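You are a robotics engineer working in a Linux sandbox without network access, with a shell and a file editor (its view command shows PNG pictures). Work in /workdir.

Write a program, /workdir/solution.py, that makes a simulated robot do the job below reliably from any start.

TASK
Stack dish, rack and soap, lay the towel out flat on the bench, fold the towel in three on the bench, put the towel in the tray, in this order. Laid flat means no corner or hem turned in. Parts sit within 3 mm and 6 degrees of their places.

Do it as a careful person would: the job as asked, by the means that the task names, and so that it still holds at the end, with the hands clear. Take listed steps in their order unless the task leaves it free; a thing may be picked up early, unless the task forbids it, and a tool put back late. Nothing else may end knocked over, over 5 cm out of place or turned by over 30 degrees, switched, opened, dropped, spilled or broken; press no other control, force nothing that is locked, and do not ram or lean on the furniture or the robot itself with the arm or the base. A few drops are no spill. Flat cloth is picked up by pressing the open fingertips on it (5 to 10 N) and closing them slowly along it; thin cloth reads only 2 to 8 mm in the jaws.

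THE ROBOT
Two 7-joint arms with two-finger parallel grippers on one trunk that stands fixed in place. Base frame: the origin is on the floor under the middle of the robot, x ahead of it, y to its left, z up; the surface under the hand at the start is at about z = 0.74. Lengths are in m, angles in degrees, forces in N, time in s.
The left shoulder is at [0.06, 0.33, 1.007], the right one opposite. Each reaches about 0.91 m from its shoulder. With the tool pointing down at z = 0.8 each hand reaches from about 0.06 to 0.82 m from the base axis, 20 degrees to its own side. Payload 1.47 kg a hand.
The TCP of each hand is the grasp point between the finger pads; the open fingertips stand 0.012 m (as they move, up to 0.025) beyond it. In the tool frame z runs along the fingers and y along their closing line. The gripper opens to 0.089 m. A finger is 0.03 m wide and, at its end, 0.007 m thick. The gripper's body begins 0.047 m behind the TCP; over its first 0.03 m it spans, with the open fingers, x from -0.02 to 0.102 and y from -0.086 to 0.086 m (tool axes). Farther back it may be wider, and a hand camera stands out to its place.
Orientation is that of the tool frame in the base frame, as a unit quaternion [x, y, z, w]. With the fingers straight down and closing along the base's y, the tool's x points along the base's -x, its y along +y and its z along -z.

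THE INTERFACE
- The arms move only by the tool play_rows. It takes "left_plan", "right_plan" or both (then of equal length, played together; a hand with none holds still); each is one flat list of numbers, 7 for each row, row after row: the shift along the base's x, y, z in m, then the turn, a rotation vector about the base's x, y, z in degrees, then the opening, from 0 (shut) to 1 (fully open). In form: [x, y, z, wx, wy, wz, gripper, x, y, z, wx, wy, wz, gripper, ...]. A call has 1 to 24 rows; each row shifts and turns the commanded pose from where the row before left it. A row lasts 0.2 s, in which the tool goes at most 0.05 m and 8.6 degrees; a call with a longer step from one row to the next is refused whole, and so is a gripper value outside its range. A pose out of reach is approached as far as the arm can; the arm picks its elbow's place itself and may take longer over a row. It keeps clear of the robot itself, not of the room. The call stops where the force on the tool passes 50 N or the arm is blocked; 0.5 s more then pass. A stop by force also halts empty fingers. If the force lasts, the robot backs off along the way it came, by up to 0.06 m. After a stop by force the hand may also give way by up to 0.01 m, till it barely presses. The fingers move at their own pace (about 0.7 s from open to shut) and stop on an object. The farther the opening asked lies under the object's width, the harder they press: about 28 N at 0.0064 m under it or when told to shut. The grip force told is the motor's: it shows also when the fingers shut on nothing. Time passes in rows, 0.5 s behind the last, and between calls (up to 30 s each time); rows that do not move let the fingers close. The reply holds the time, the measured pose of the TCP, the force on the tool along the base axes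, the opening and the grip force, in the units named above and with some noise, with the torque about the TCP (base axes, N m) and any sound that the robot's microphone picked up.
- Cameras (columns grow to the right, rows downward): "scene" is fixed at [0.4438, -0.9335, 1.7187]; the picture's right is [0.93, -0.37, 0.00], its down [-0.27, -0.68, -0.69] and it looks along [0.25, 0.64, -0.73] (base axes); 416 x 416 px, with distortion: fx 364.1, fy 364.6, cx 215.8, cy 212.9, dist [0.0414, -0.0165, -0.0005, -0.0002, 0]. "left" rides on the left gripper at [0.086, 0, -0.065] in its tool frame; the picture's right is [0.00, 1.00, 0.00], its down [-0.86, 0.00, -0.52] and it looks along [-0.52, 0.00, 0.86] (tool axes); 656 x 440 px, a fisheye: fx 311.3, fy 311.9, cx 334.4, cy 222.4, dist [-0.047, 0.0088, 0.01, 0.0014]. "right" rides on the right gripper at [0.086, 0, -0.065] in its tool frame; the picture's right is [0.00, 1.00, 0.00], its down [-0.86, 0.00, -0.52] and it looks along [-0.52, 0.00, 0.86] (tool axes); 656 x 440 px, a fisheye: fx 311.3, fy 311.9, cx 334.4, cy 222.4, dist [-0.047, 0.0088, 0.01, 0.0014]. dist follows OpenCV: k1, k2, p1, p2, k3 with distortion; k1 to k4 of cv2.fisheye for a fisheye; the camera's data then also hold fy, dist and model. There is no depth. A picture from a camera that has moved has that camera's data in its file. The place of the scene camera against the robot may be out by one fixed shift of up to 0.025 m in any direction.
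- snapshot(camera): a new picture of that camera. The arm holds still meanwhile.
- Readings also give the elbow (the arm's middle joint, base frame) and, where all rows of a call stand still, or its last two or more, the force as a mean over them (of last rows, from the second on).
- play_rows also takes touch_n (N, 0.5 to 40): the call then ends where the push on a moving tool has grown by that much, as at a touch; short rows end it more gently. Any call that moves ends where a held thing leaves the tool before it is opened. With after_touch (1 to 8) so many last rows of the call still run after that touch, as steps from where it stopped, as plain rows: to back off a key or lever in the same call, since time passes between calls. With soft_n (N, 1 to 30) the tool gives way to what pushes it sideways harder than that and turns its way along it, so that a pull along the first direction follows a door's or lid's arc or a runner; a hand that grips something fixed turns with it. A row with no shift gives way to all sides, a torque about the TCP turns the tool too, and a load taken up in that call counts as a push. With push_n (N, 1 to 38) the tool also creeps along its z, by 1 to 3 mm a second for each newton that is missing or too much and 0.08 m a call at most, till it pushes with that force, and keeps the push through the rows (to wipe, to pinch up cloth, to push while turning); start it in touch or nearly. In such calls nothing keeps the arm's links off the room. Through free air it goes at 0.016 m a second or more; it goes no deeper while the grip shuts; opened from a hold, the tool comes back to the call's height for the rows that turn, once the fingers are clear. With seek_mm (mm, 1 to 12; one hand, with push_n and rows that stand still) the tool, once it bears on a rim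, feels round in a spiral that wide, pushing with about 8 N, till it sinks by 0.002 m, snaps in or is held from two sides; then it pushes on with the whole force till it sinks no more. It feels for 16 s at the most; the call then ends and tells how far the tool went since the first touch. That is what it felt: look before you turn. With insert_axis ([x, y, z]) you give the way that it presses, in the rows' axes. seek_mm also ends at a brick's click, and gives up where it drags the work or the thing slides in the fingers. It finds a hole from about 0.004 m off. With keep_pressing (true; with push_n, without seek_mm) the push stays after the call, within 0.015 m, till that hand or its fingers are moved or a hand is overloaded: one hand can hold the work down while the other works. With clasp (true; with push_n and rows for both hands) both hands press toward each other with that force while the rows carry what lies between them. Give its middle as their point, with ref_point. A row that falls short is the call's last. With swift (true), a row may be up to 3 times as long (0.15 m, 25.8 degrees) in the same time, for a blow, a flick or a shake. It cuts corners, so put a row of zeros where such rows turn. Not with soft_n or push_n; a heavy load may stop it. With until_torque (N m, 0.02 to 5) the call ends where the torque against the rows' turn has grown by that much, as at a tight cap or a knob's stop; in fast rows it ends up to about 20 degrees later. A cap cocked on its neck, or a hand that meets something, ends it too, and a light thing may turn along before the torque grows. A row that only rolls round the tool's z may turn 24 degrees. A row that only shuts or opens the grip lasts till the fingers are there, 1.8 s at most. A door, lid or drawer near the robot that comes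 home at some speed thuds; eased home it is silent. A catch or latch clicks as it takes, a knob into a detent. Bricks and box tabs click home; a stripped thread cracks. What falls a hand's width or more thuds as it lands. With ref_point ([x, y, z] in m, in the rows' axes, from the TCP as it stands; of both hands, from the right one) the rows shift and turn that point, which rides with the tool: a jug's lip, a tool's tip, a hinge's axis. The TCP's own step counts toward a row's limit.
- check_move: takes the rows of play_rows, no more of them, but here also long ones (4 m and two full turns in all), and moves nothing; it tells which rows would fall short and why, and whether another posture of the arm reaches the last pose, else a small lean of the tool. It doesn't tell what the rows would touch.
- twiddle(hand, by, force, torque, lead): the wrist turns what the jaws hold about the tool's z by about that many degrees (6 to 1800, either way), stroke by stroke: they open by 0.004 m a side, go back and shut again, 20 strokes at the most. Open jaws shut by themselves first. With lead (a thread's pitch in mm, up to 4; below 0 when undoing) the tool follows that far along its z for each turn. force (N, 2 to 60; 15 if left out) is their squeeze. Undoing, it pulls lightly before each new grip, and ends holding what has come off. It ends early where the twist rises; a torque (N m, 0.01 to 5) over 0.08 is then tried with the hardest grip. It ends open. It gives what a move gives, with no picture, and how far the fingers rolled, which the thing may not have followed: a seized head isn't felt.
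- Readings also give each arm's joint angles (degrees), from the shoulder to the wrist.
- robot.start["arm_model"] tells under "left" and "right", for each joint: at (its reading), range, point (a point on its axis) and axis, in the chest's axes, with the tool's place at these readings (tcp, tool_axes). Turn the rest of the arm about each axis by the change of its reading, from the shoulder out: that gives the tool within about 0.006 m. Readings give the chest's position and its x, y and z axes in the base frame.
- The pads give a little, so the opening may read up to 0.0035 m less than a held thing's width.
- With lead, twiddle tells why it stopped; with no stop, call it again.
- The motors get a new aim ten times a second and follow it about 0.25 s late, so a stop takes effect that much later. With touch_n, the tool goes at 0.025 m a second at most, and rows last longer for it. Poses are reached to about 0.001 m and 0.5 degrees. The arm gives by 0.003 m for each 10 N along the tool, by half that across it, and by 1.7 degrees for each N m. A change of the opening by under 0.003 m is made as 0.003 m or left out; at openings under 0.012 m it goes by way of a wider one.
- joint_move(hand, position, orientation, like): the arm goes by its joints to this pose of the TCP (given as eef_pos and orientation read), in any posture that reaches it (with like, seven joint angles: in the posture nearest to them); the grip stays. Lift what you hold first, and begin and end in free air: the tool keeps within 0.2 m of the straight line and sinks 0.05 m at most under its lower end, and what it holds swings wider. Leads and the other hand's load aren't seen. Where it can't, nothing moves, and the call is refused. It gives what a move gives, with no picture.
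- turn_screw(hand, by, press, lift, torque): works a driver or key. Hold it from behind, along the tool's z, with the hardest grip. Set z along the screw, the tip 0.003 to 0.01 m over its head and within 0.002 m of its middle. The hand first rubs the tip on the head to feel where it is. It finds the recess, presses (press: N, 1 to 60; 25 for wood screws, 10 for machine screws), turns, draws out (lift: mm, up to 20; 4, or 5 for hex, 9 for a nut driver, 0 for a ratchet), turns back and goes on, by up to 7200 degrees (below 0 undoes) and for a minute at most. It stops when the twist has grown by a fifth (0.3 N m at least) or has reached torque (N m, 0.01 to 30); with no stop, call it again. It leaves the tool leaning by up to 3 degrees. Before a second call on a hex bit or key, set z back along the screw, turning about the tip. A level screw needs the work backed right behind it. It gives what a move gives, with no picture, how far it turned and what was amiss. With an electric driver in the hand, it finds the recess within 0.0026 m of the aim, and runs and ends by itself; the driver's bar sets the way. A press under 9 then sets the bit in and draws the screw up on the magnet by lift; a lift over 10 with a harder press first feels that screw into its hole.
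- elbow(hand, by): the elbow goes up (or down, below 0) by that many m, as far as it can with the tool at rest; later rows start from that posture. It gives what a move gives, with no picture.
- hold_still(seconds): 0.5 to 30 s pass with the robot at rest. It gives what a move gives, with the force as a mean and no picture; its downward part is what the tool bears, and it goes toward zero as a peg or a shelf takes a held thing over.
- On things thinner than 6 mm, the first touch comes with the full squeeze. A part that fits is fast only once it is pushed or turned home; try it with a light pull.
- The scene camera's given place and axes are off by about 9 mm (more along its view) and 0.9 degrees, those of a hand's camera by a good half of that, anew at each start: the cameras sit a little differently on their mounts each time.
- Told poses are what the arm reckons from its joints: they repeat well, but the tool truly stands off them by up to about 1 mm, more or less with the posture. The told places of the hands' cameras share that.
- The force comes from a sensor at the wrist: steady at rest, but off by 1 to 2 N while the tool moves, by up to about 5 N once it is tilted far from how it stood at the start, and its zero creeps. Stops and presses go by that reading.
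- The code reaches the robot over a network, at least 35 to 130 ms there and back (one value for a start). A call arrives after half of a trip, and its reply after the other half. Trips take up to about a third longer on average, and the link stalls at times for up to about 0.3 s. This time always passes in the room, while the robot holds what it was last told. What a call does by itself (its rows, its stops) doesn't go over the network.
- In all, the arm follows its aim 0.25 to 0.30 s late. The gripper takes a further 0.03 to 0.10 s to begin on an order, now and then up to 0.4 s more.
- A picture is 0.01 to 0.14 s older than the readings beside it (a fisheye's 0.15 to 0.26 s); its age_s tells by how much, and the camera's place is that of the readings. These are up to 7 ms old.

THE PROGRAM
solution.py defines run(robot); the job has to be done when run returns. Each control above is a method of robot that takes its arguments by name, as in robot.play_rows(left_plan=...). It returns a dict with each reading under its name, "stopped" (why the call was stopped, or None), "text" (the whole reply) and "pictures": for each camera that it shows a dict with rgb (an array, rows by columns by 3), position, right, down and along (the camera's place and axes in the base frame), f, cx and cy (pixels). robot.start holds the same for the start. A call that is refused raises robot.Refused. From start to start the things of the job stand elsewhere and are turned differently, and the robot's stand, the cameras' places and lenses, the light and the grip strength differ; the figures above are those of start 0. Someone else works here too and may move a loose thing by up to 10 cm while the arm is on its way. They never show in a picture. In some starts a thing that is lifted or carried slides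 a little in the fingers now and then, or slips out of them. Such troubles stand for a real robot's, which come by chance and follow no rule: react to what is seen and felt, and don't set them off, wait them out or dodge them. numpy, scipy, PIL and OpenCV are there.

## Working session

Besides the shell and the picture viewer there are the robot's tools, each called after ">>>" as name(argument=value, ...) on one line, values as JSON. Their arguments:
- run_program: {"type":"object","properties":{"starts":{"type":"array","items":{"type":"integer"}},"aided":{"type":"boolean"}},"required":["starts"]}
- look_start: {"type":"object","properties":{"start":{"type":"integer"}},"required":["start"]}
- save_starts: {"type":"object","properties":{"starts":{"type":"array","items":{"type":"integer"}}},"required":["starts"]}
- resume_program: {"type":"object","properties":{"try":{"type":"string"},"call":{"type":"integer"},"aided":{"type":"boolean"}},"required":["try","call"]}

Start 0 reads:
clock: 0.0
left_eef_pos: [0.4737, 0.3462, 1.0204]
left_orientation: [0.0, 1.0, 0.0, 0.001]
left_contact_force: [0.0, 0.0, 0.0]
left_wrist_torque: [0.0, 0.0, 0.0]
left_opening: 0.0888
left_finger_force: 0.0
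left_joint angles: [-40.1, -15.2, 33.9, 121.1, 8.9, 71.8, 170.1]
left_elbow: [0.0518, 0.2848, 1.3011]
right_eef_pos: [0.3755, -0.1123, 1.0698]
right_orientation: [0.0, 1.0, 0.0, 0.0]
right_contact_force: [0.0, 0.0, 0.0]
right_wrist_torque: [0.0, 0.0, 0.0]
right_opening: 0.0888
right_finger_force: 0.1
right_joint angles: [53.6, -19.4, -15.8, 118.8, -5.3, 80.0, -140.4]
right_elbow: [0.042, -0.3789, 1.2999]
chest position: [-0.0001, -0.0001, 1.0071]
chest axes: [[1.0, -0.0004, 0.0], [0.0004, 1.0, 0.0], [0.0, 0.0, 1.0]]
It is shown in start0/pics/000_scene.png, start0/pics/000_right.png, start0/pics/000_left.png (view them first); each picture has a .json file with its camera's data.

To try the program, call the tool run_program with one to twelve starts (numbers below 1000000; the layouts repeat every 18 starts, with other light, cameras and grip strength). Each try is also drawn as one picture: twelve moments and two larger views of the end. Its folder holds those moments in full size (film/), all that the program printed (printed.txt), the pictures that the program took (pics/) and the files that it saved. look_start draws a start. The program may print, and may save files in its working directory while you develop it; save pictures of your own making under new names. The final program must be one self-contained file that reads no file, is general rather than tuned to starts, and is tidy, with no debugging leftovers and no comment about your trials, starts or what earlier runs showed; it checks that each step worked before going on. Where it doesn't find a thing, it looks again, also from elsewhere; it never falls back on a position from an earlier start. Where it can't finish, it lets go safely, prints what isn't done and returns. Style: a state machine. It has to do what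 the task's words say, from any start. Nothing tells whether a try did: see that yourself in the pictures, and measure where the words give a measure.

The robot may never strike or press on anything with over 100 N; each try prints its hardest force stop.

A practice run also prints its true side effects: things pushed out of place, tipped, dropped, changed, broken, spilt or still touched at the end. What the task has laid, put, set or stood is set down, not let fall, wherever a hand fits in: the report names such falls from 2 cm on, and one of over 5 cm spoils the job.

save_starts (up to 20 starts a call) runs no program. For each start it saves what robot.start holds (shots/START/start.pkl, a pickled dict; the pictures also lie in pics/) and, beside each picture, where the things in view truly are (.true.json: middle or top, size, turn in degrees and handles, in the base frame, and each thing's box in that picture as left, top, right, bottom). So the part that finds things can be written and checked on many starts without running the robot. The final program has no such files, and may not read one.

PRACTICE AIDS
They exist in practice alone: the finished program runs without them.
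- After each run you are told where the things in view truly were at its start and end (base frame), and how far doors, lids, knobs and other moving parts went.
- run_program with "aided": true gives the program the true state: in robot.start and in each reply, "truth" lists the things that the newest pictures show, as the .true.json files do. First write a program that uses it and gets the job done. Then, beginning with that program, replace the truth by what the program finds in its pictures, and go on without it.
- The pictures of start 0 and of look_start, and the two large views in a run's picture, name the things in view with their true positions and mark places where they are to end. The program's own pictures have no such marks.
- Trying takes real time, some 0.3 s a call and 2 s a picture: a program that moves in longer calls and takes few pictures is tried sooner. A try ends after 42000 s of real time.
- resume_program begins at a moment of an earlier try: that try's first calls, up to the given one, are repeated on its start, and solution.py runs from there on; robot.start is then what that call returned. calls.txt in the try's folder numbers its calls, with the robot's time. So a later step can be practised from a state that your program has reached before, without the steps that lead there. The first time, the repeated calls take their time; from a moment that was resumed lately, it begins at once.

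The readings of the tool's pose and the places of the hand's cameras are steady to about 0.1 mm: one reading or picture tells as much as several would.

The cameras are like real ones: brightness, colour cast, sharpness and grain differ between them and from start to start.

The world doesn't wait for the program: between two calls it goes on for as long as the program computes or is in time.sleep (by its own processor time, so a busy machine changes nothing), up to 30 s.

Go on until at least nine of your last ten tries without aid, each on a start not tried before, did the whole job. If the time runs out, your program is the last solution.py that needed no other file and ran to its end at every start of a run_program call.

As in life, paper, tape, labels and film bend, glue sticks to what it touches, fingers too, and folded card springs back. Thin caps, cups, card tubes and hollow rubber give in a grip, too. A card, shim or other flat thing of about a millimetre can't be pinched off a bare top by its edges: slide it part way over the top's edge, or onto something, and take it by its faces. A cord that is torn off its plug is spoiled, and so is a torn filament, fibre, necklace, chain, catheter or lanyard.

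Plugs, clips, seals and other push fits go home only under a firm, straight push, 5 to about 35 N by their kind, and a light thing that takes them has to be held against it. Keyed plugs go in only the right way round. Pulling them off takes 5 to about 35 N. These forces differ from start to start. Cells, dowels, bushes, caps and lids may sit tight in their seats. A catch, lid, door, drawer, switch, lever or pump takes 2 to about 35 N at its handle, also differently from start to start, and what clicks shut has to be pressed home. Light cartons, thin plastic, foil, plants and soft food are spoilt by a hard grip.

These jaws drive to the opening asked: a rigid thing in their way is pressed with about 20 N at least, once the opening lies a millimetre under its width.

```bash
cd /workdir; ls -laR . | head -50; cat start0/pics/*.json; nproc; free -g; python3 -c "import cv2, scipy, numpy; print(cv2.__version__, scipy.__version__, numpy.__version__)"; pip list 2>/dev/null
```

```text
.:
total 16
drwxr-xr-x  4 agent agent 4096 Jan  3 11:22 .
drwxr-xr-x 22 root  root  4096 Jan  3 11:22 ..
drwxr-xr-x  2 agent agent 4096 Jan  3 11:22 pics
drwxr-xr-x  3 agent agent 4096 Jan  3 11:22 start0

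./pics:
total 8
drwxr-xr-x 2 agent agent 4096 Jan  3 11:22 .
drwxr-xr-x 4 agent agent 4096 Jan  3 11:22 ..

./start0:
total 12
drwxr-xr-x 3 agent agent 4096 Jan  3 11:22 .
drwxr-xr-x 4 agent agent 4096 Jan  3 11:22 ..
drwxr-xr-x 2 agent agent 4096 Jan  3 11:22 pics

./start0/pics:
total 1008
drwxr-xr-x 2 agent agent   4096 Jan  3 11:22 .
drwxr-xr-x 3 agent agent   4096 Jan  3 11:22 ..
-rw-r--r-- 1 agent agent    266 Jan  1  1970 000_left.json
-rw-r--r-- 1 agent agent 370006 Jan  1  1970 000_left.png
-rw-r--r-- 1 agent agent    271 Jan  1  1970 000_right.json
-rw-r--r-- 1 agent agent 396177 Jan  1  1970 000_right.png
-rw-r--r-- 1 agent agent    278 Jan  1  1970 000_scene.json
-rw-r--r-- 1 agent agent 237673 Jan  1  1970 000_scene.png
{"position": [0.3872, 0.3464, 1.0858], "right": [0.0005, 1.0, 0.0], "down": [0.8555, -0.0004, 0.5177], "along": [0.5177, -0.0001, -0.8555], "f": 311.3, "cx": 334.4, "cy": 222.4, "fy": 311.9, "dist": [-0.047, 0.0088, 0.01, 0.0014], "model": "fisheye", "age_s": 0.193}{"position": [0.2899, -0.1116, 1.1337], "right": [0.0007, 1.0, -0.0002], "down": [0.8562, -0.0005, 0.5167], "along": [0.5167, -0.0005, -0.8562], "f": 311.3, "cx": 334.4, "cy": 222.4, "fy": 311.9, "dist": [-0.047, 0.0088, 0.01, 0.0014], "model": "fisheye", "age_s": 0.223}{"position": [0.4438, -0.9335, 1.7187], "right": [0.9293, -0.3693, 0.0], "down": [-0.2687, -0.6762, -0.6859], "along": [0.2533, 0.6375, -0.7277], "f": 364.1, "cx": 215.8, "cy": 212.9, "fy": 364.6, "dist": [0.0414, -0.0165, -0.0005, -0.0002, 0], "model": "radial", "age_s": 0.04}2
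               total        used        free      shared  buff/cache   available
Mem:               3           0           3           0           0           3
Swap:              0           0           0
4.12.0 1.16.1 2.3.5
```

View /workdir/start0/pics/000_scene.png

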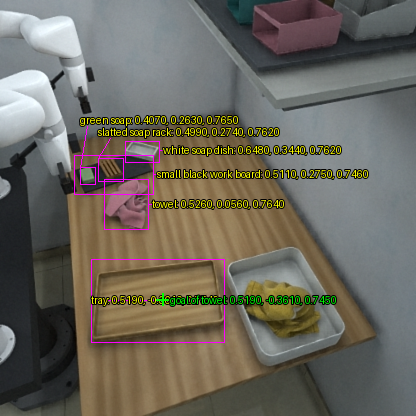

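View /workdir/start0/pics/000_right.png

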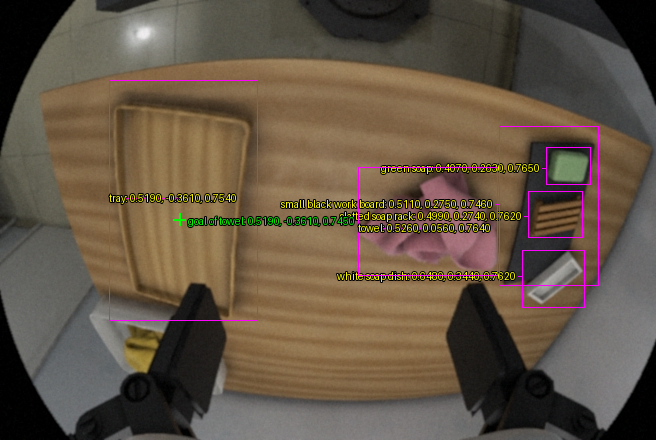

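View /workdir/start0/pics/000_left.png

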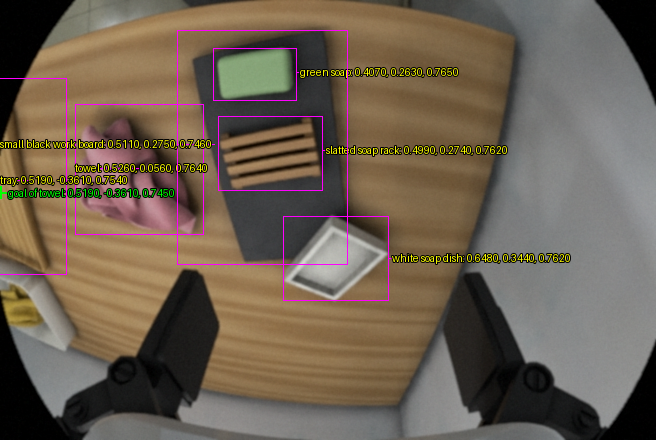

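>>> save_starts(starts=[0,1,2,3,4,5,6,7,8,9,10,11,12,13,14,15,16,17])

```text
shots/0: start.pkl, pics/000_scene.true.json, pics/000_right.true.json, pics/000_left.true.json
shots/1: start.pkl, pics/000_scene.true.json, pics/000_right.true.json, pics/000_left.true.json
shots/2: start.pkl, pics/000_scene.true.json, pics/000_right.true.json, pics/000_left.true.json
shots/3: start.pkl, pics/000_scene.true.json, pics/000_right.true.json, pics/000_left.true.json
shots/4: start.pkl, pics/000_scene.true.json, pics/000_right.true.json, pics/000_left.true.json
shots/5: start.pkl, pics/000_scene.true.json, pics/000_right.true.json, pics/000_left.true.json
shots/6: start.pkl, pics/000_scene.true.json, pics/000_right.true.json, pics/000_left.true.json
shots/7: start.pkl, pics/000_scene.true.json, pics/000_right.true.json, pics/000_left.true.json
shots/8: start.pkl, pics/000_scene.true.json, pics/000_right.true.json, pics/000_left.true.json
shots/9: start.pkl, pics/000_scene.true.json, pics/000_right.true.json, pics/000_left.true.json
shots/10: start.pkl, pics/000_scene.true.json, pics/000_right.true.json, pics/000_left.true.json
shots/11: start.pkl, pics/000_scene.true.json, pics/000_right.true.json, pics/000_left.true.json
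shots/12: start.pkl, pics/000_scene.true.json, pics/000_right.true.json, pics/000_left.true.json
shots/13: start.pkl, pics/000_scene.true.json, pics/000_right.true.json, pics/000_left.true.json
shots/14: start.pkl, pics/000_scene.true.json, pics/000_right.true.json, pics/000_left.true.json
shots/15: start.pkl, pics/000_scene.true.json, pics/000_right.true.json, pics/000_left.true.json
shots/16: start.pkl, pics/000_scene.true.json, pics/000_right.true.json, pics/000_left.true.json
shots/17: start.pkl, pics/000_scene.true.json, pics/000_right.true.json, pics/000_left.true.json
```

```bash
cd /workdir; ls -la shots/0 shots/0/pics; cat shots/0/pics/000_left.true.json; echo; python3 -c "
import pickle
d=pickle.load(open('shots/0/start.pkl','rb'))
for k,v in d.items():
    if k=='pictures':
        for c,p in v.items(): print(c,{a:(b if a!='rgb' else b.shape) for a,b in p.items()})
    else: print(k,':',v)
"
python3 -c "
import cv2,numpy as np
for nm,cam,nc in (('scene','scene',5),):
    ims=[cv2.imread(f'shots/{i}/pics/000_{cam}.png') for i in range(18)]
    print([i.shape for i in ims])
    ims=[cv2.resize(i,(416,416)) for i in ims]
    for part in range(2):
        s=ims[part*9:part*9+9]
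        cv2.imwrite(f'pics/m_{nm}{part}.png',np.vstack([np.hstack(s[r*3:r*3+3]) for r in range(3)]))
for cam in ('left','right'):
    ims=[cv2.imread(f'shots/{i}/pics/000_{cam}.png') for i in range(18)]
    for part in range(2):
        s=ims[part*9:part*9+9]
        cv2.imwrite(f'pics/m_{cam}{part}.png',np.vstack([np.hstack(s[r*3:r*3+3]) for r in range(3)]))
"
```

```text
shots/0:
total 2216
drwxr-xr-x  3 agent agent    4096 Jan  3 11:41 .
drwxr-xr-x 20 agent agent    4096 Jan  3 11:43 ..
drwxr-xr-x  2 agent agent    4096 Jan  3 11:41 pics
-rw-r--r--  1 agent agent 2256027 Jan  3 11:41 start.pkl

shots/0/pics:
total 1032
drwxr-xr-x 2 agent agent   4096 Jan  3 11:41 .
drwxr-xr-x 3 agent agent   4096 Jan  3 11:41 ..
-rw-r--r-- 1 agent agent    266 Jan  1  1970 000_left.json
-rw-r--r-- 1 agent agent 375544 Jan  1  1970 000_left.png
-rw-r--r-- 1 agent agent   1401 Jan  1  1970 000_left.true.json
-rw-r--r-- 1 agent agent    271 Jan  1  1970 000_right.json
-rw-r--r-- 1 agent agent 408928 Jan  1  1970 000_right.png
-rw-r--r-- 1 agent agent   1405 Jan  1  1970 000_right.true.json
-rw-r--r-- 1 agent agent    278 Jan  1  1970 000_scene.json
-rw-r--r-- 1 agent agent 235946 Jan  1  1970 000_scene.png
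-rw-r--r-- 1 agent agent   1401 Jan  1  1970 000_scene.true.json
{"time_s": 0.0, "things": [{"name": "white soap dish", "centre": [0.648, 0.344, 0.762], "size": [0.12, 0.084, 0.02], "yaw": 146.0, "tilt": 10, "foot_top_z": [0.74, 0.785], "box": [283, 216, 388, 300]}, {"name": "slatted soap rack", "centre": [0.499, 0.274, 0.762], "size": [0.104, 0.068, 0.018], "yaw": -81.0, "tilt": 0, "foot_top_z": [0.753, 0.771], "box": [218, 116, 322, 190]}, {"name": "green soap", "centre": [0.407, 0.263, 0.765], "size": [0.076, 0.046, 0.024], "yaw": -87.0, "tilt": 0, "foot_top_z": [0.753, 0.777], "box": [213, 48, 296, 100]}, {"name": "towel", "centre": [0.526, 0.056, 0.764], "corners": [[0.435, 0.028, 0.776], [0.536, -0.074, 0.75], [0.617, 0.137, 0.743], [0.579, 0.161, 0.772]], "top_z": 0.798, "own_corners": [[0.499, -0.046, 0.743], [0.585, 0.03, 0.743], [0.617, 0.137, 0.743], [0.449, 0.002, 0.772]], "lies_open": 0.21, "box": [75, 104, 203, 234]}, {"name": "bench", "top": [0.699, -0.065, 0.74], "size": [1.2, 0.8], "yaw": -94.0}, {"name": "tray inside", "top": [0.519, -0.361, 0.745], "size": [0.2, 0.35], "yaw": -104.0}, {"name": "small black work board", "centre": [0.511, 0.275, 0.746], "size": [0.15, 0.28, 0.013], "yaw": -83.0, "tilt": 0, "foot_top_z": [0.74, 0.753], "box": [177, 30, 347, 264]}, {"name": "tray", "centre": [0.519, -0.361, 0.754], "size": [0.215, 0.365, 0.028], "yaw": -104.0, "tilt": 0, "foot_top_z": [0.74, 0.768], "box": [-10, 78, 66, 274]}]}
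stopped : None
text : clock: 0.0
left_eef_pos: [0.4737, 0.3462, 1.0204]
left_orientation: [0.0, 1.0, 0.0, 0.001]
left_contact_force: [0.0, 0.0, 0.0]
left_wrist_torque: [0.0, 0.0, 0.0]
left_opening: 0.0888
left_finger_force: 0.0
left_joint angles: [-40.1, -15.2, 33.9, 121.1, 8.9, 71.8, 170.1]
left_elbow: [0.0518, 0.2848, 1.3011]
right_eef_pos: [0.3755, -0.1123, 1.0698]
right_orientation: [0.0, 1.0, 0.0, 0.0]
right_contact_force: [0.0, 0.0, 0.0]
right_wrist_torque: [0.0, 0.0, 0.0]
right_opening: 0.0888
right_finger_force: 0.1
right_joint angles: [53.6, -19.4, -15.8, 118.8, -5.3, 80.0, -140.4]
right_elbow: [0.042, -0.3789, 1.2999]
chest position: [-0.0001, -0.0001, 1.0071]
chest axes: [[1.0, -0.0004, 0.0], [0.0004, 1.0, 0.0], [0.0, 0.0, 1.0]]
clock : 0.0
left_eef_pos : [0.4737, 0.3462, 1.0204]
left_orientation : [0.0, 1.0, 0.0, 0.001]
left_contact_force : [0.0, 0.0, 0.0]
left_wrist_torque : [0.0, 0.0, 0.0]
left_opening : 0.0888
left_finger_force : 0.0
left_joint angles : [-40.1, -15.2, 33.9, 121.1, 8.9, 71.8, 170.1]
left_elbow : [0.0518, 0.2848, 1.3011]
right_eef_pos : [0.3755, -0.1123, 1.0698]
right_orientation : [0.0, 1.0, 0.0, 0.0]
right_contact_force : [0.0, 0.0, 0.0]
right_wrist_torque : [0.0, 0.0, 0.0]
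right_opening : 0.0888
right_finger_force : 0.1
right_joint angles : [53.6, -19.4, -15.8, 118.8, -5.3, 80.0, -140.4]
right_elbow : [0.042, -0.3789, 1.2999]
chest position : [-0.0001, -0.0001, 1.0071]
chest axes : [[1.0, -0.0004, 0.0], [0.0004, 1.0, 0.0], [0.0, 0.0, 1.0]]
scene {'position': array([ 0.4438, -0.9335,  1.7187]), 'right': array([ 0.9293, -0.3693,  0.    ]), 'down': array([-0.2687, -0.6762, -0.6859]), 'along': array([ 0.2533,  0.6375, -0.7277]), 'f': 364.1, 'cx': 215.8, 'cy': 212.9, 'fy': 364.6, 'dist': array([ 0.0414, -0.0165, -0.0005, -0.0002,  0.    ]), 'model': 'radial', 'age_s': 0.04, 'rgb': (416, 416, 3)}
right {'position': array([ 0.2899, -0.1116,  1.1337]), 'right': array([ 7.e-04,  1.e+00, -2.e-04]), 'down': array([ 8.562e-01, -5.000e-04,  5.167e-01]), 'along': array([ 5.167e-01, -5.000e-04, -8.562e-01]), 'f': 311.3, 'cx': 334.4, 'cy': 222.4, 'fy': 311.9, 'dist': array([-0.047 ,  0.0088,  0.01  ,  0.0014]), 'model': 'fisheye', 'age_s': 0.223, 'rgb': (440, 656, 3)}
left {'position': array([0.3872, 0.3464, 1.0858]), 'right': array([5.e-04, 1.e+00, 0.e+00]), 'down': array([ 8.555e-01, -4.000e-04,  5.177e-01]), 'along': array([ 5.177e-01, -1.000e-04, -8.555e-01]), 'f': 311.3, 'cx': 334.4, 'cy': 222.4, 'fy': 311.9, 'dist': array([-0.047 ,  0.0088,  0.01  ,  0.0014]), 'model': 'fisheye', 'age_s': 0.193, 'rgb': (440, 656, 3)}
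arm_model : {'left': {'at': [-40.12, -15.2, 33.94, 121.06, 8.85, 71.78, 170.12], 'range': [[-175.0, 175.0], [-116.0, 118.0], [-175.0, 175.0], [-3.0, 181.0], [-175.0, 175.0], [-95.0, 178.0], [-175.0, 175.0]], 'point': [[0.06, 0.33, 0.0], [0.06, 0.33, 0.0], [0.0013, 0.2805, 0.2828], [0.0523, 0.2852, 0.2942], [0.3985, 0.3335, 0.2602], [0.3985, 0.3335, 0.2602], [0.4734, 0.3466, 0.1633]], 'axis': [[0.0, 0.0, -1.0], [-0.6443, 0.7647, 0.0], [0.2005, 0.1689, -0.965], [-0.1226, 0.9816, 0.1463], [-0.9361, -0.1633, 0.3116], [-0.1719, 0.9851, 0.0001], [-0.001, -0.0002, 1.0]], 'slides': [False, False, False, False, False, False, False], 'tcp': [0.4736, 0.3466, 0.0135], 'tool_axes': [[-1.0, -0.0003, -0.001], [-0.0003, 1.0, 0.0002], [0.001, 0.0002, -1.0]]}, 'right': {'at': [53.6, -19.42, -15.8, 118.78, -5.28, 80.0, -140.41], 'range': [[-175.0, 175.0], [-116.0, 118.0], [-175.0, 175.0], [-3.0, 181.0], [-175.0, 175.0], [-95.0, 178.0], [-175.0, 175.0]], 'point': [[0.06, -0.33, 0.0], [0.06, -0.33, 0.0], [0.0022, -0.4084, 0.2763], [0.042, -0.3785, 0.2931], [0.3168, -0.1606, 0.3096], [0.3168, -0.1606, 0.3096], [0.3754, -0.1122, 0.2126]], 'axis': [[0.0, 0.0, 1.0], [-0.8049, 0.5934, 0.0], [-0.1972, -0.2676, 0.9431], [-0.6222, 0.7776, 0.0905], [0.759, 0.6275, -0.1738], [-0.6372, 0.7707, -0.0001], [-0.0001, -0.0002, -1.0]], 'slides': [False, False, False, False, False, False, False], 'tcp': [0.3754, -0.1122, 0.0628], 'tool_axes': [[-1.0, 0.0002, 0.0001], [0.0002, 1.0, -0.0002], [-0.0001, -0.0002, -1.0]]}}
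[(416, 416, 3), (416, 416, 3), (416, 416, 3), (416, 416, 3), (416, 416, 3), (416, 416, 3), (416, 416, 3), (416, 416, 3), (416, 416, 3), (416, 416, 3), (416, 416, 3), (416, 416, 3), (416, 416, 3), (416, 416, 3), (416, 416, 3), (416, 416, 3), (416, 416, 3), (416, 416, 3)]
```

View /workdir/pics/m_scene0.png

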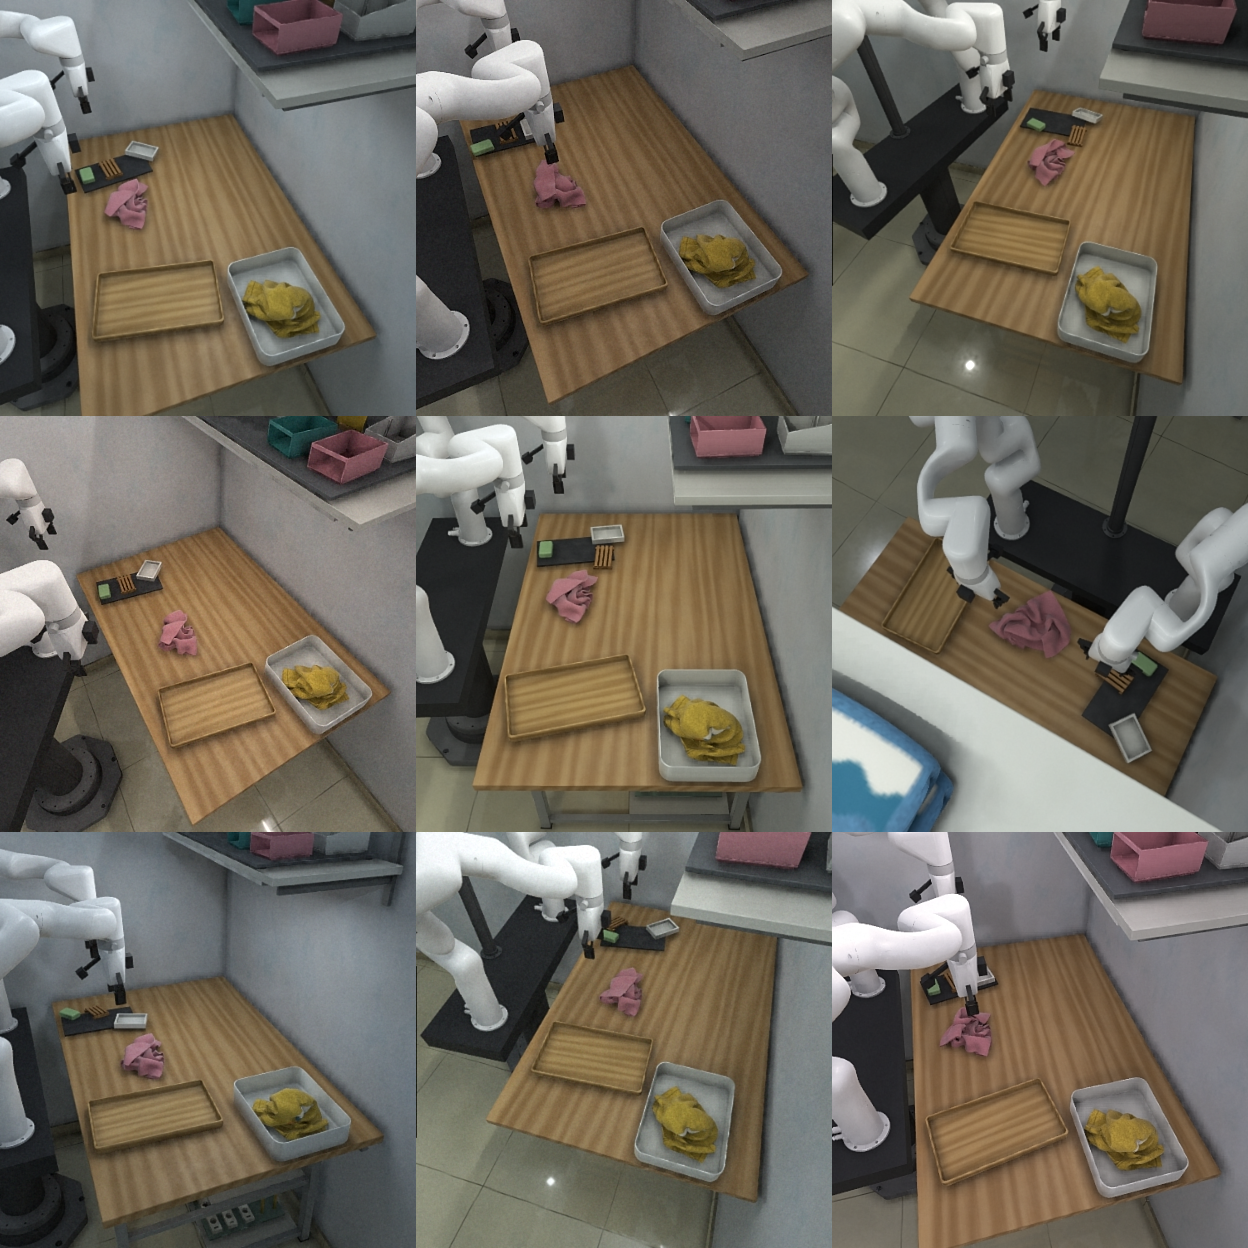

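View /workdir/pics/m_scene1.png

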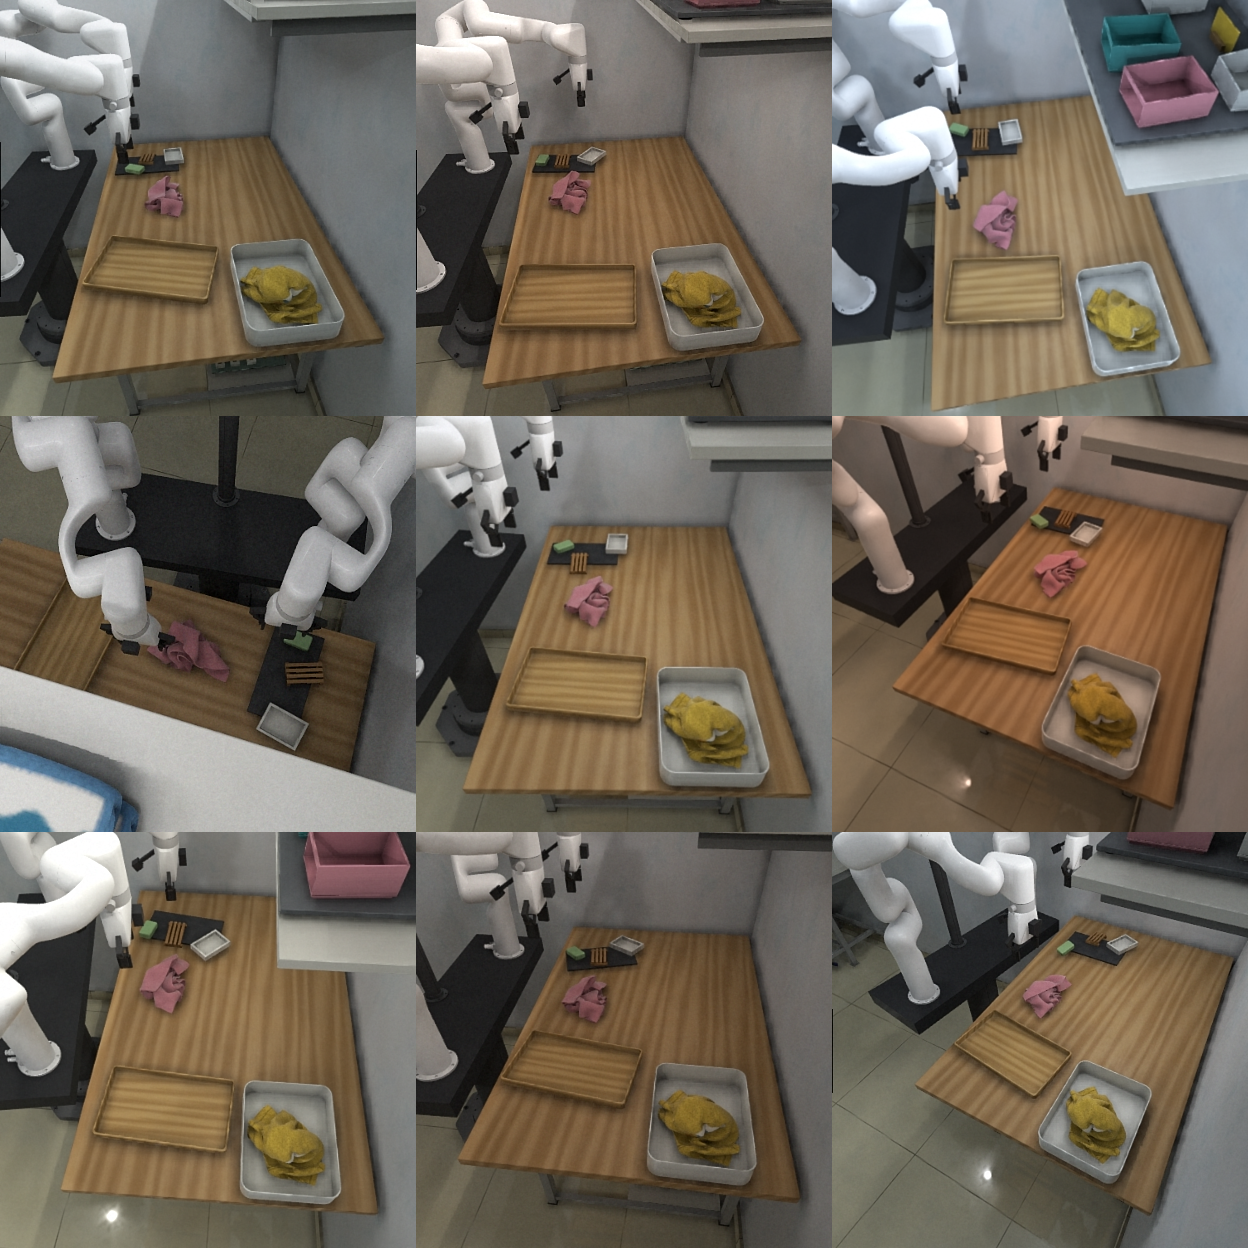

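```bash
cd /workdir; python3 -c "
import json,pickle
for i in range(18):
    T={}
    for c in ('scene','left','right'):
        for t in json.load(open(f'shots/{i}/pics/000_{c}.true.json'))['things']: T[t['name']]=t
    d=pickle.load(open(f'shots/{i}/start.pkl','rb'))
    print('==',i,d['left_eef_pos'],d['right_eef_pos'])
    for n,t in T.items():
        if n=='tray inside': continue
        if n=='towel': print('  towel',t['centre'],t['top_z'],t['lies_open'])
        else: print('  ',n,t.get('centre',t.get('top')),t['size'],t['yaw'],t.get('tilt',''))
"
```

```text
== 0 [0.4737, 0.3462, 1.0204] [0.3755, -0.1123, 1.0698]
   white soap dish [0.648, 0.344, 0.762] [0.12, 0.084, 0.02] 146.0 10
   slatted soap rack [0.499, 0.274, 0.762] [0.104, 0.068, 0.018] -81.0 0
   green soap [0.407, 0.263, 0.765] [0.076, 0.046, 0.024] -87.0 0
  towel [0.526, 0.056, 0.764] 0.798 0.21
   bench [0.699, -0.065, 0.74] [1.2, 0.8] -94.0 
   small black work board [0.511, 0.275, 0.746] [0.15, 0.28, 0.013] -83.0 0
   tray [0.519, -0.361, 0.754] [0.215, 0.365, 0.028] -104.0 0
== 1 [0.4424, 0.3269, 1.0308] [0.4592, -0.0566, 1.0259]
   white soap dish [0.473, 0.37, 0.763] [0.12, 0.084, 0.02] -91.0 0
   slatted soap rack [0.371, 0.372, 0.762] [0.104, 0.068, 0.018] -89.0 0
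   green soap [0.273, 0.317, 0.765] [0.076, 0.046, 0.024] -173.0 0
  towel [0.47, 0.044, 0.764] 0.807 0.22
   bench [0.637, 0.022, 0.74] [1.2, 0.8] -87.0 
   small black work board [0.383, 0.371, 0.746] [0.15, 0.28, 0.013] -91.0 0
   tray [0.487, -0.32, 0.754] [0.215, 0.365, 0.028] -95.0 0
== 2 [0.4401, 0.3886, 1.1018] [0.4625, 0.0047, 1.0634]
   white soap dish [0.583, 0.5, 0.762] [0.12, 0.084, 0.02] -2.0 18
   slatted soap rack [0.602, 0.347, 0.756] [0.104, 0.068, 0.018] 103.0 8
   green soap [0.411, 0.318, 0.765] [0.076, 0.046, 0.024] 172.0 0
  towel [0.575, 0.139, 0.767] 0.827 0.2
   bench [0.749, 0.095, 0.74] [1.2, 0.8] -78.0 
   small black work board [0.462, 0.394, 0.746] [0.15, 0.28, 0.013] -78.0 0
   tray [0.637, -0.241, 0.754] [0.215, 0.365, 0.028] -76.0 0
== 3 [0.0657, 0.624, 1.0283] [0.3896, 0.0399, 1.0945]
   white soap dish [0.394, 0.759, 0.763] [0.12, 0.084, 0.02] -102.0 0
   slatted soap rack [0.3, 0.663, 0.762] [0.104, 0.068, 0.018] -66.0 0
   green soap [0.214, 0.61, 0.765] [0.076, 0.046, 0.024] 109.0 0
  towel [0.562, 0.381, 0.765] 0.806 0.2
   bench [0.689, 0.444, 0.74] [1.2, 0.8] -59.0 
   small black work board [0.311, 0.667, 0.746] [0.15, 0.28, 0.013] -68.0 0
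== 4 [0.429, 0.174, 1.0528] [0.3507, -0.1742, 1.0987]
   white soap dish [0.567, 0.298, 0.763] [0.12, 0.084, 0.02] -174.0 0
   slatted soap rack [0.556, 0.164, 0.756] [0.104, 0.068, 0.018] -94.0 8
   green soap [0.344, 0.207, 0.765] [0.076, 0.046, 0.024] -88.0 0
  towel [0.455, -0.039, 0.764] 0.803 0.21
   bench [0.668, -0.126, 0.74] [1.2, 0.8] -92.0 
   small black work board [0.448, 0.218, 0.746] [0.15, 0.28, 0.013] -84.0 0
== 5 [0.4242, 0.1852, 1.0126] [0.4278, -0.1763, 1.0661]
   white soap dish [0.534, 0.354, 0.762] [0.12, 0.084, 0.02] 53.0 9
   slatted soap rack [0.386, 0.231, 0.756] [0.104, 0.068, 0.018] -101.0 8
   green soap [0.309, 0.297, 0.765] [0.076, 0.046, 0.024] -101.0 0
  towel [0.371, -0.081, 0.759] 0.796 0.32
   bench [0.615, -0.083, 0.74] [1.2, 0.8] -91.0 
   small black work board [0.413, 0.285, 0.746] [0.15, 0.28, 0.013] -97.0 0
   tray [0.415, -0.415, 0.754] [0.215, 0.365, 0.028] -87.0 0
== 6 [0.4251, 0.1826, 1.0548] [0.4274, -0.1787, 1.0413]
   white soap dish [0.531, 0.143, 0.763] [0.12, 0.084, 0.02] -22.0 0
   slatted soap rack [0.422, 0.283, 0.756] [0.104, 0.068, 0.018] -79.0 8
   green soap [0.318, 0.286, 0.765] [0.076, 0.046, 0.024] 127.0 0
  towel [0.51, -0.123, 0.765] 0.799 0.21
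   bench [0.65, -0.137, 0.74] [1.2, 0.8] -91.0 
   small black work board [0.419, 0.217, 0.746] [0.15, 0.28, 0.013] -93.0 0
   tray [0.452, -0.421, 0.754] [0.215, 0.365, 0.028] -95.0 0
== 7 [0.4558, 0.1989, 0.9981] [0.4304, -0.1701, 1.017]
   white soap dish [0.575, 0.317, 0.763] [0.12, 0.084, 0.02] 42.0 0
   slatted soap rack [0.359, 0.312, 0.756] [0.104, 0.068, 0.018] 63.0 8
   green soap [0.36, 0.203, 0.765] [0.076, 0.046, 0.024] -12.0 0
  towel [0.511, -0.093, 0.765] 0.802 0.21
   bench [0.657, -0.114, 0.74] [1.2, 0.8] -93.0 
   small black work board [0.46, 0.246, 0.746] [0.15, 0.28, 0.013] -83.0 0
   tray [0.482, -0.408, 0.754] [0.215, 0.365, 0.028] -89.0 0
== 8 [0.4236, 0.1867, 1.0737] [0.4198, -0.1963, 1.0468]
   white soap dish [0.494, 0.271, 0.763] [0.12, 0.084, 0.02] -79.0 0
   slatted soap rack [0.394, 0.252, 0.762] [0.104, 0.068, 0.018] -77.0 0
   green soap [0.303, 0.235, 0.765] [0.076, 0.046, 0.024] -83.0 0
  towel [0.407, -0.033, 0.762] 0.797 0.24
   bench [0.601, -0.115, 0.74] [1.2, 0.8] -92.0 
   small black work board [0.406, 0.254, 0.746] [0.15, 0.28, 0.013] -79.0 0
   tray [0.418, -0.43, 0.754] [0.215, 0.365, 0.028] -83.0 0
== 9 [0.4174, 0.2, 1.0391] [0.4479, -0.1148, 1.0095]
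   white soap dish [0.559, 0.327, 0.763] [0.12, 0.084, 0.02] 97.0 0
   slatted soap rack [0.438, 0.323, 0.756] [0.104, 0.068, 0.018] 87.0 8
   green soap [0.396, 0.213, 0.765] [0.076, 0.046, 0.024] 157.0 0
  towel [0.546, -0.005, 0.766] 0.82 0.19
   bench [0.686, -0.065, 0.74] [1.2, 0.8] -86.0 
   small black work board [0.444, 0.281, 0.746] [0.15, 0.28, 0.013] -86.0 0
   tray [0.53, -0.371, 0.754] [0.215, 0.365, 0.028] -103.0 0
== 10 [0.5473, 0.3769, 1.0223] [0.3714, -0.1224, 1.0793]
   white soap dish [0.57, 0.351, 0.763] [0.12, 0.084, 0.02] 54.0 0
   slatted soap rack [0.437, 0.317, 0.762] [0.104, 0.068, 0.018] -93.0 0
   green soap [0.344, 0.324, 0.765] [0.076, 0.046, 0.024] -99.0 0
  towel [0.488, 0.053, 0.768] 0.829 0.2
   bench [0.689, -0.054, 0.74] [1.2, 0.8] -87.0 
   small black work board [0.449, 0.316, 0.746] [0.15, 0.28, 0.013] -95.0 0
== 11 [0.4284, 0.1747, 1.0639] [0.4282, -0.1751, 1.0312]
   white soap dish [0.587, 0.325, 0.763] [0.12, 0.084, 0.02] -84.0 0
   slatted soap rack [0.461, 0.298, 0.762] [0.104, 0.068, 0.018] -92.0 0
   green soap [0.371, 0.361, 0.765] [0.076, 0.046, 0.024] 153.0 0
  towel [0.52, -0.103, 0.765] 0.804 0.2
   bench [0.691, -0.068, 0.74] [1.2, 0.8] -87.0 
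   small black work board [0.473, 0.297, 0.746] [0.15, 0.28, 0.013] -94.0 0
   tray [0.535, -0.367, 0.754] [0.215, 0.365, 0.028] -94.0 0
== 12 [0.4084, 0.219, 1.0515] [0.4912, -0.1067, 1.0073]
   white soap dish [0.602, 0.281, 0.762] [0.12, 0.084, 0.02] 72.0 13
   slatted soap rack [0.443, 0.323, 0.762] [0.104, 0.068, 0.018] -78.0 0
   green soap [0.348, 0.292, 0.765] [0.076, 0.046, 0.024] -103.0 0
  towel [0.433, -0.014, 0.766] 0.814 0.2
   bench [0.638, -0.116, 0.74] [1.2, 0.8] -96.0 
   small black work board [0.451, 0.275, 0.746] [0.15, 0.28, 0.013] -99.0 0
   tray [0.452, -0.358, 0.754] [0.215, 0.365, 0.028] -103.0 0
== 13 [0.3966, 0.2386, 1.0876] [0.3757, -0.1112, 1.0961]
   white soap dish [0.587, 0.408, 0.763] [0.12, 0.084, 0.02] 95.0 0
   slatted soap rack [0.459, 0.256, 0.756] [0.104, 0.068, 0.018] -82.0 8
   green soap [0.374, 0.354, 0.765] [0.076, 0.046, 0.024] 42.0 0
  towel [0.551, 0.037, 0.767] 0.819 0.2
   bench [0.719, 0.005, 0.74] [1.2, 0.8] -84.0 
   small black work board [0.46, 0.338, 0.746] [0.15, 0.28, 0.013] -84.0 0
== 14 [0.4244, 0.1847, 1.039] [0.4278, -0.176, 1.0507]
   white soap dish [0.57, 0.221, 0.763] [0.12, 0.084, 0.02] 84.0 0
   slatted soap rack [0.452, 0.28, 0.762] [0.104, 0.068, 0.018] -83.0 0
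   green soap [0.362, 0.209, 0.765] [0.076, 0.046, 0.024] -25.0 0
  towel [0.566, -0.028, 0.765] 0.807 0.21
   bench [0.71, -0.047, 0.74] [1.2, 0.8] -87.0 
   small black work board [0.464, 0.281, 0.746] [0.15, 0.28, 0.013] -85.0 0
   tray [0.551, -0.361, 0.754] [0.215, 0.365, 0.028] -80.0 0
== 15 [0.4909, 0.121, 0.9927] [0.3833, -0.2596, 1.1013]
   white soap dish [0.614, 0.096, 0.763] [0.12, 0.084, 0.02] -144.0 0
   slatted soap rack [0.488, 0.168, 0.756] [0.104, 0.068, 0.018] 77.0 8
   green soap [0.388, 0.192, 0.765] [0.076, 0.046, 0.024] 67.0 0
  towel [0.45, -0.067, 0.767] 0.821 0.2
   bench [0.655, -0.194, 0.74] [1.2, 0.8] -99.0 
   small black work board [0.522, 0.202, 0.746] [0.15, 0.28, 0.013] -107.0 0
== 16 [0.3972, 0.2374, 1.0731] [0.3751, -0.1137, 1.0942]
   white soap dish [0.553, 0.39, 0.763] [0.12, 0.084, 0.02] -33.0 0
   slatted soap rack [0.451, 0.29, 0.762] [0.104, 0.068, 0.018] 99.0 0
   green soap [0.353, 0.304, 0.765] [0.076, 0.046, 0.024] -44.0 0
  towel [0.457, 0.017, 0.765] 0.817 0.2
   bench [0.667, -0.029, 0.74] [1.2, 0.8] -91.0 
   small black work board [0.455, 0.308, 0.746] [0.15, 0.28, 0.013] -74.0 0
   tray [0.475, -0.307, 0.754] [0.215, 0.365, 0.028] -99.0 0
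== 17 [0.3859, 0.255, 1.0806] [0.4476, -0.1189, 0.9988]
   white soap dish [0.546, 0.438, 0.763] [0.12, 0.084, 0.02] -106.0 0
   slatted soap rack [0.419, 0.416, 0.756] [0.104, 0.068, 0.018] -82.0 8
   green soap [0.352, 0.256, 0.762] [0.076, 0.046, 0.024] -104.0 14
  towel [0.47, -0.041, 0.766] 0.807 0.2
   bench [0.684, 0.023, 0.74] [1.2, 0.8] -81.0 
   tray [0.552, -0.337, 0.754] [0.215, 0.365, 0.028] -89.0 0
   small black work board [0.449, 0.358, 0.746] [0.15, 0.28, 0.013] -82.0 0
```

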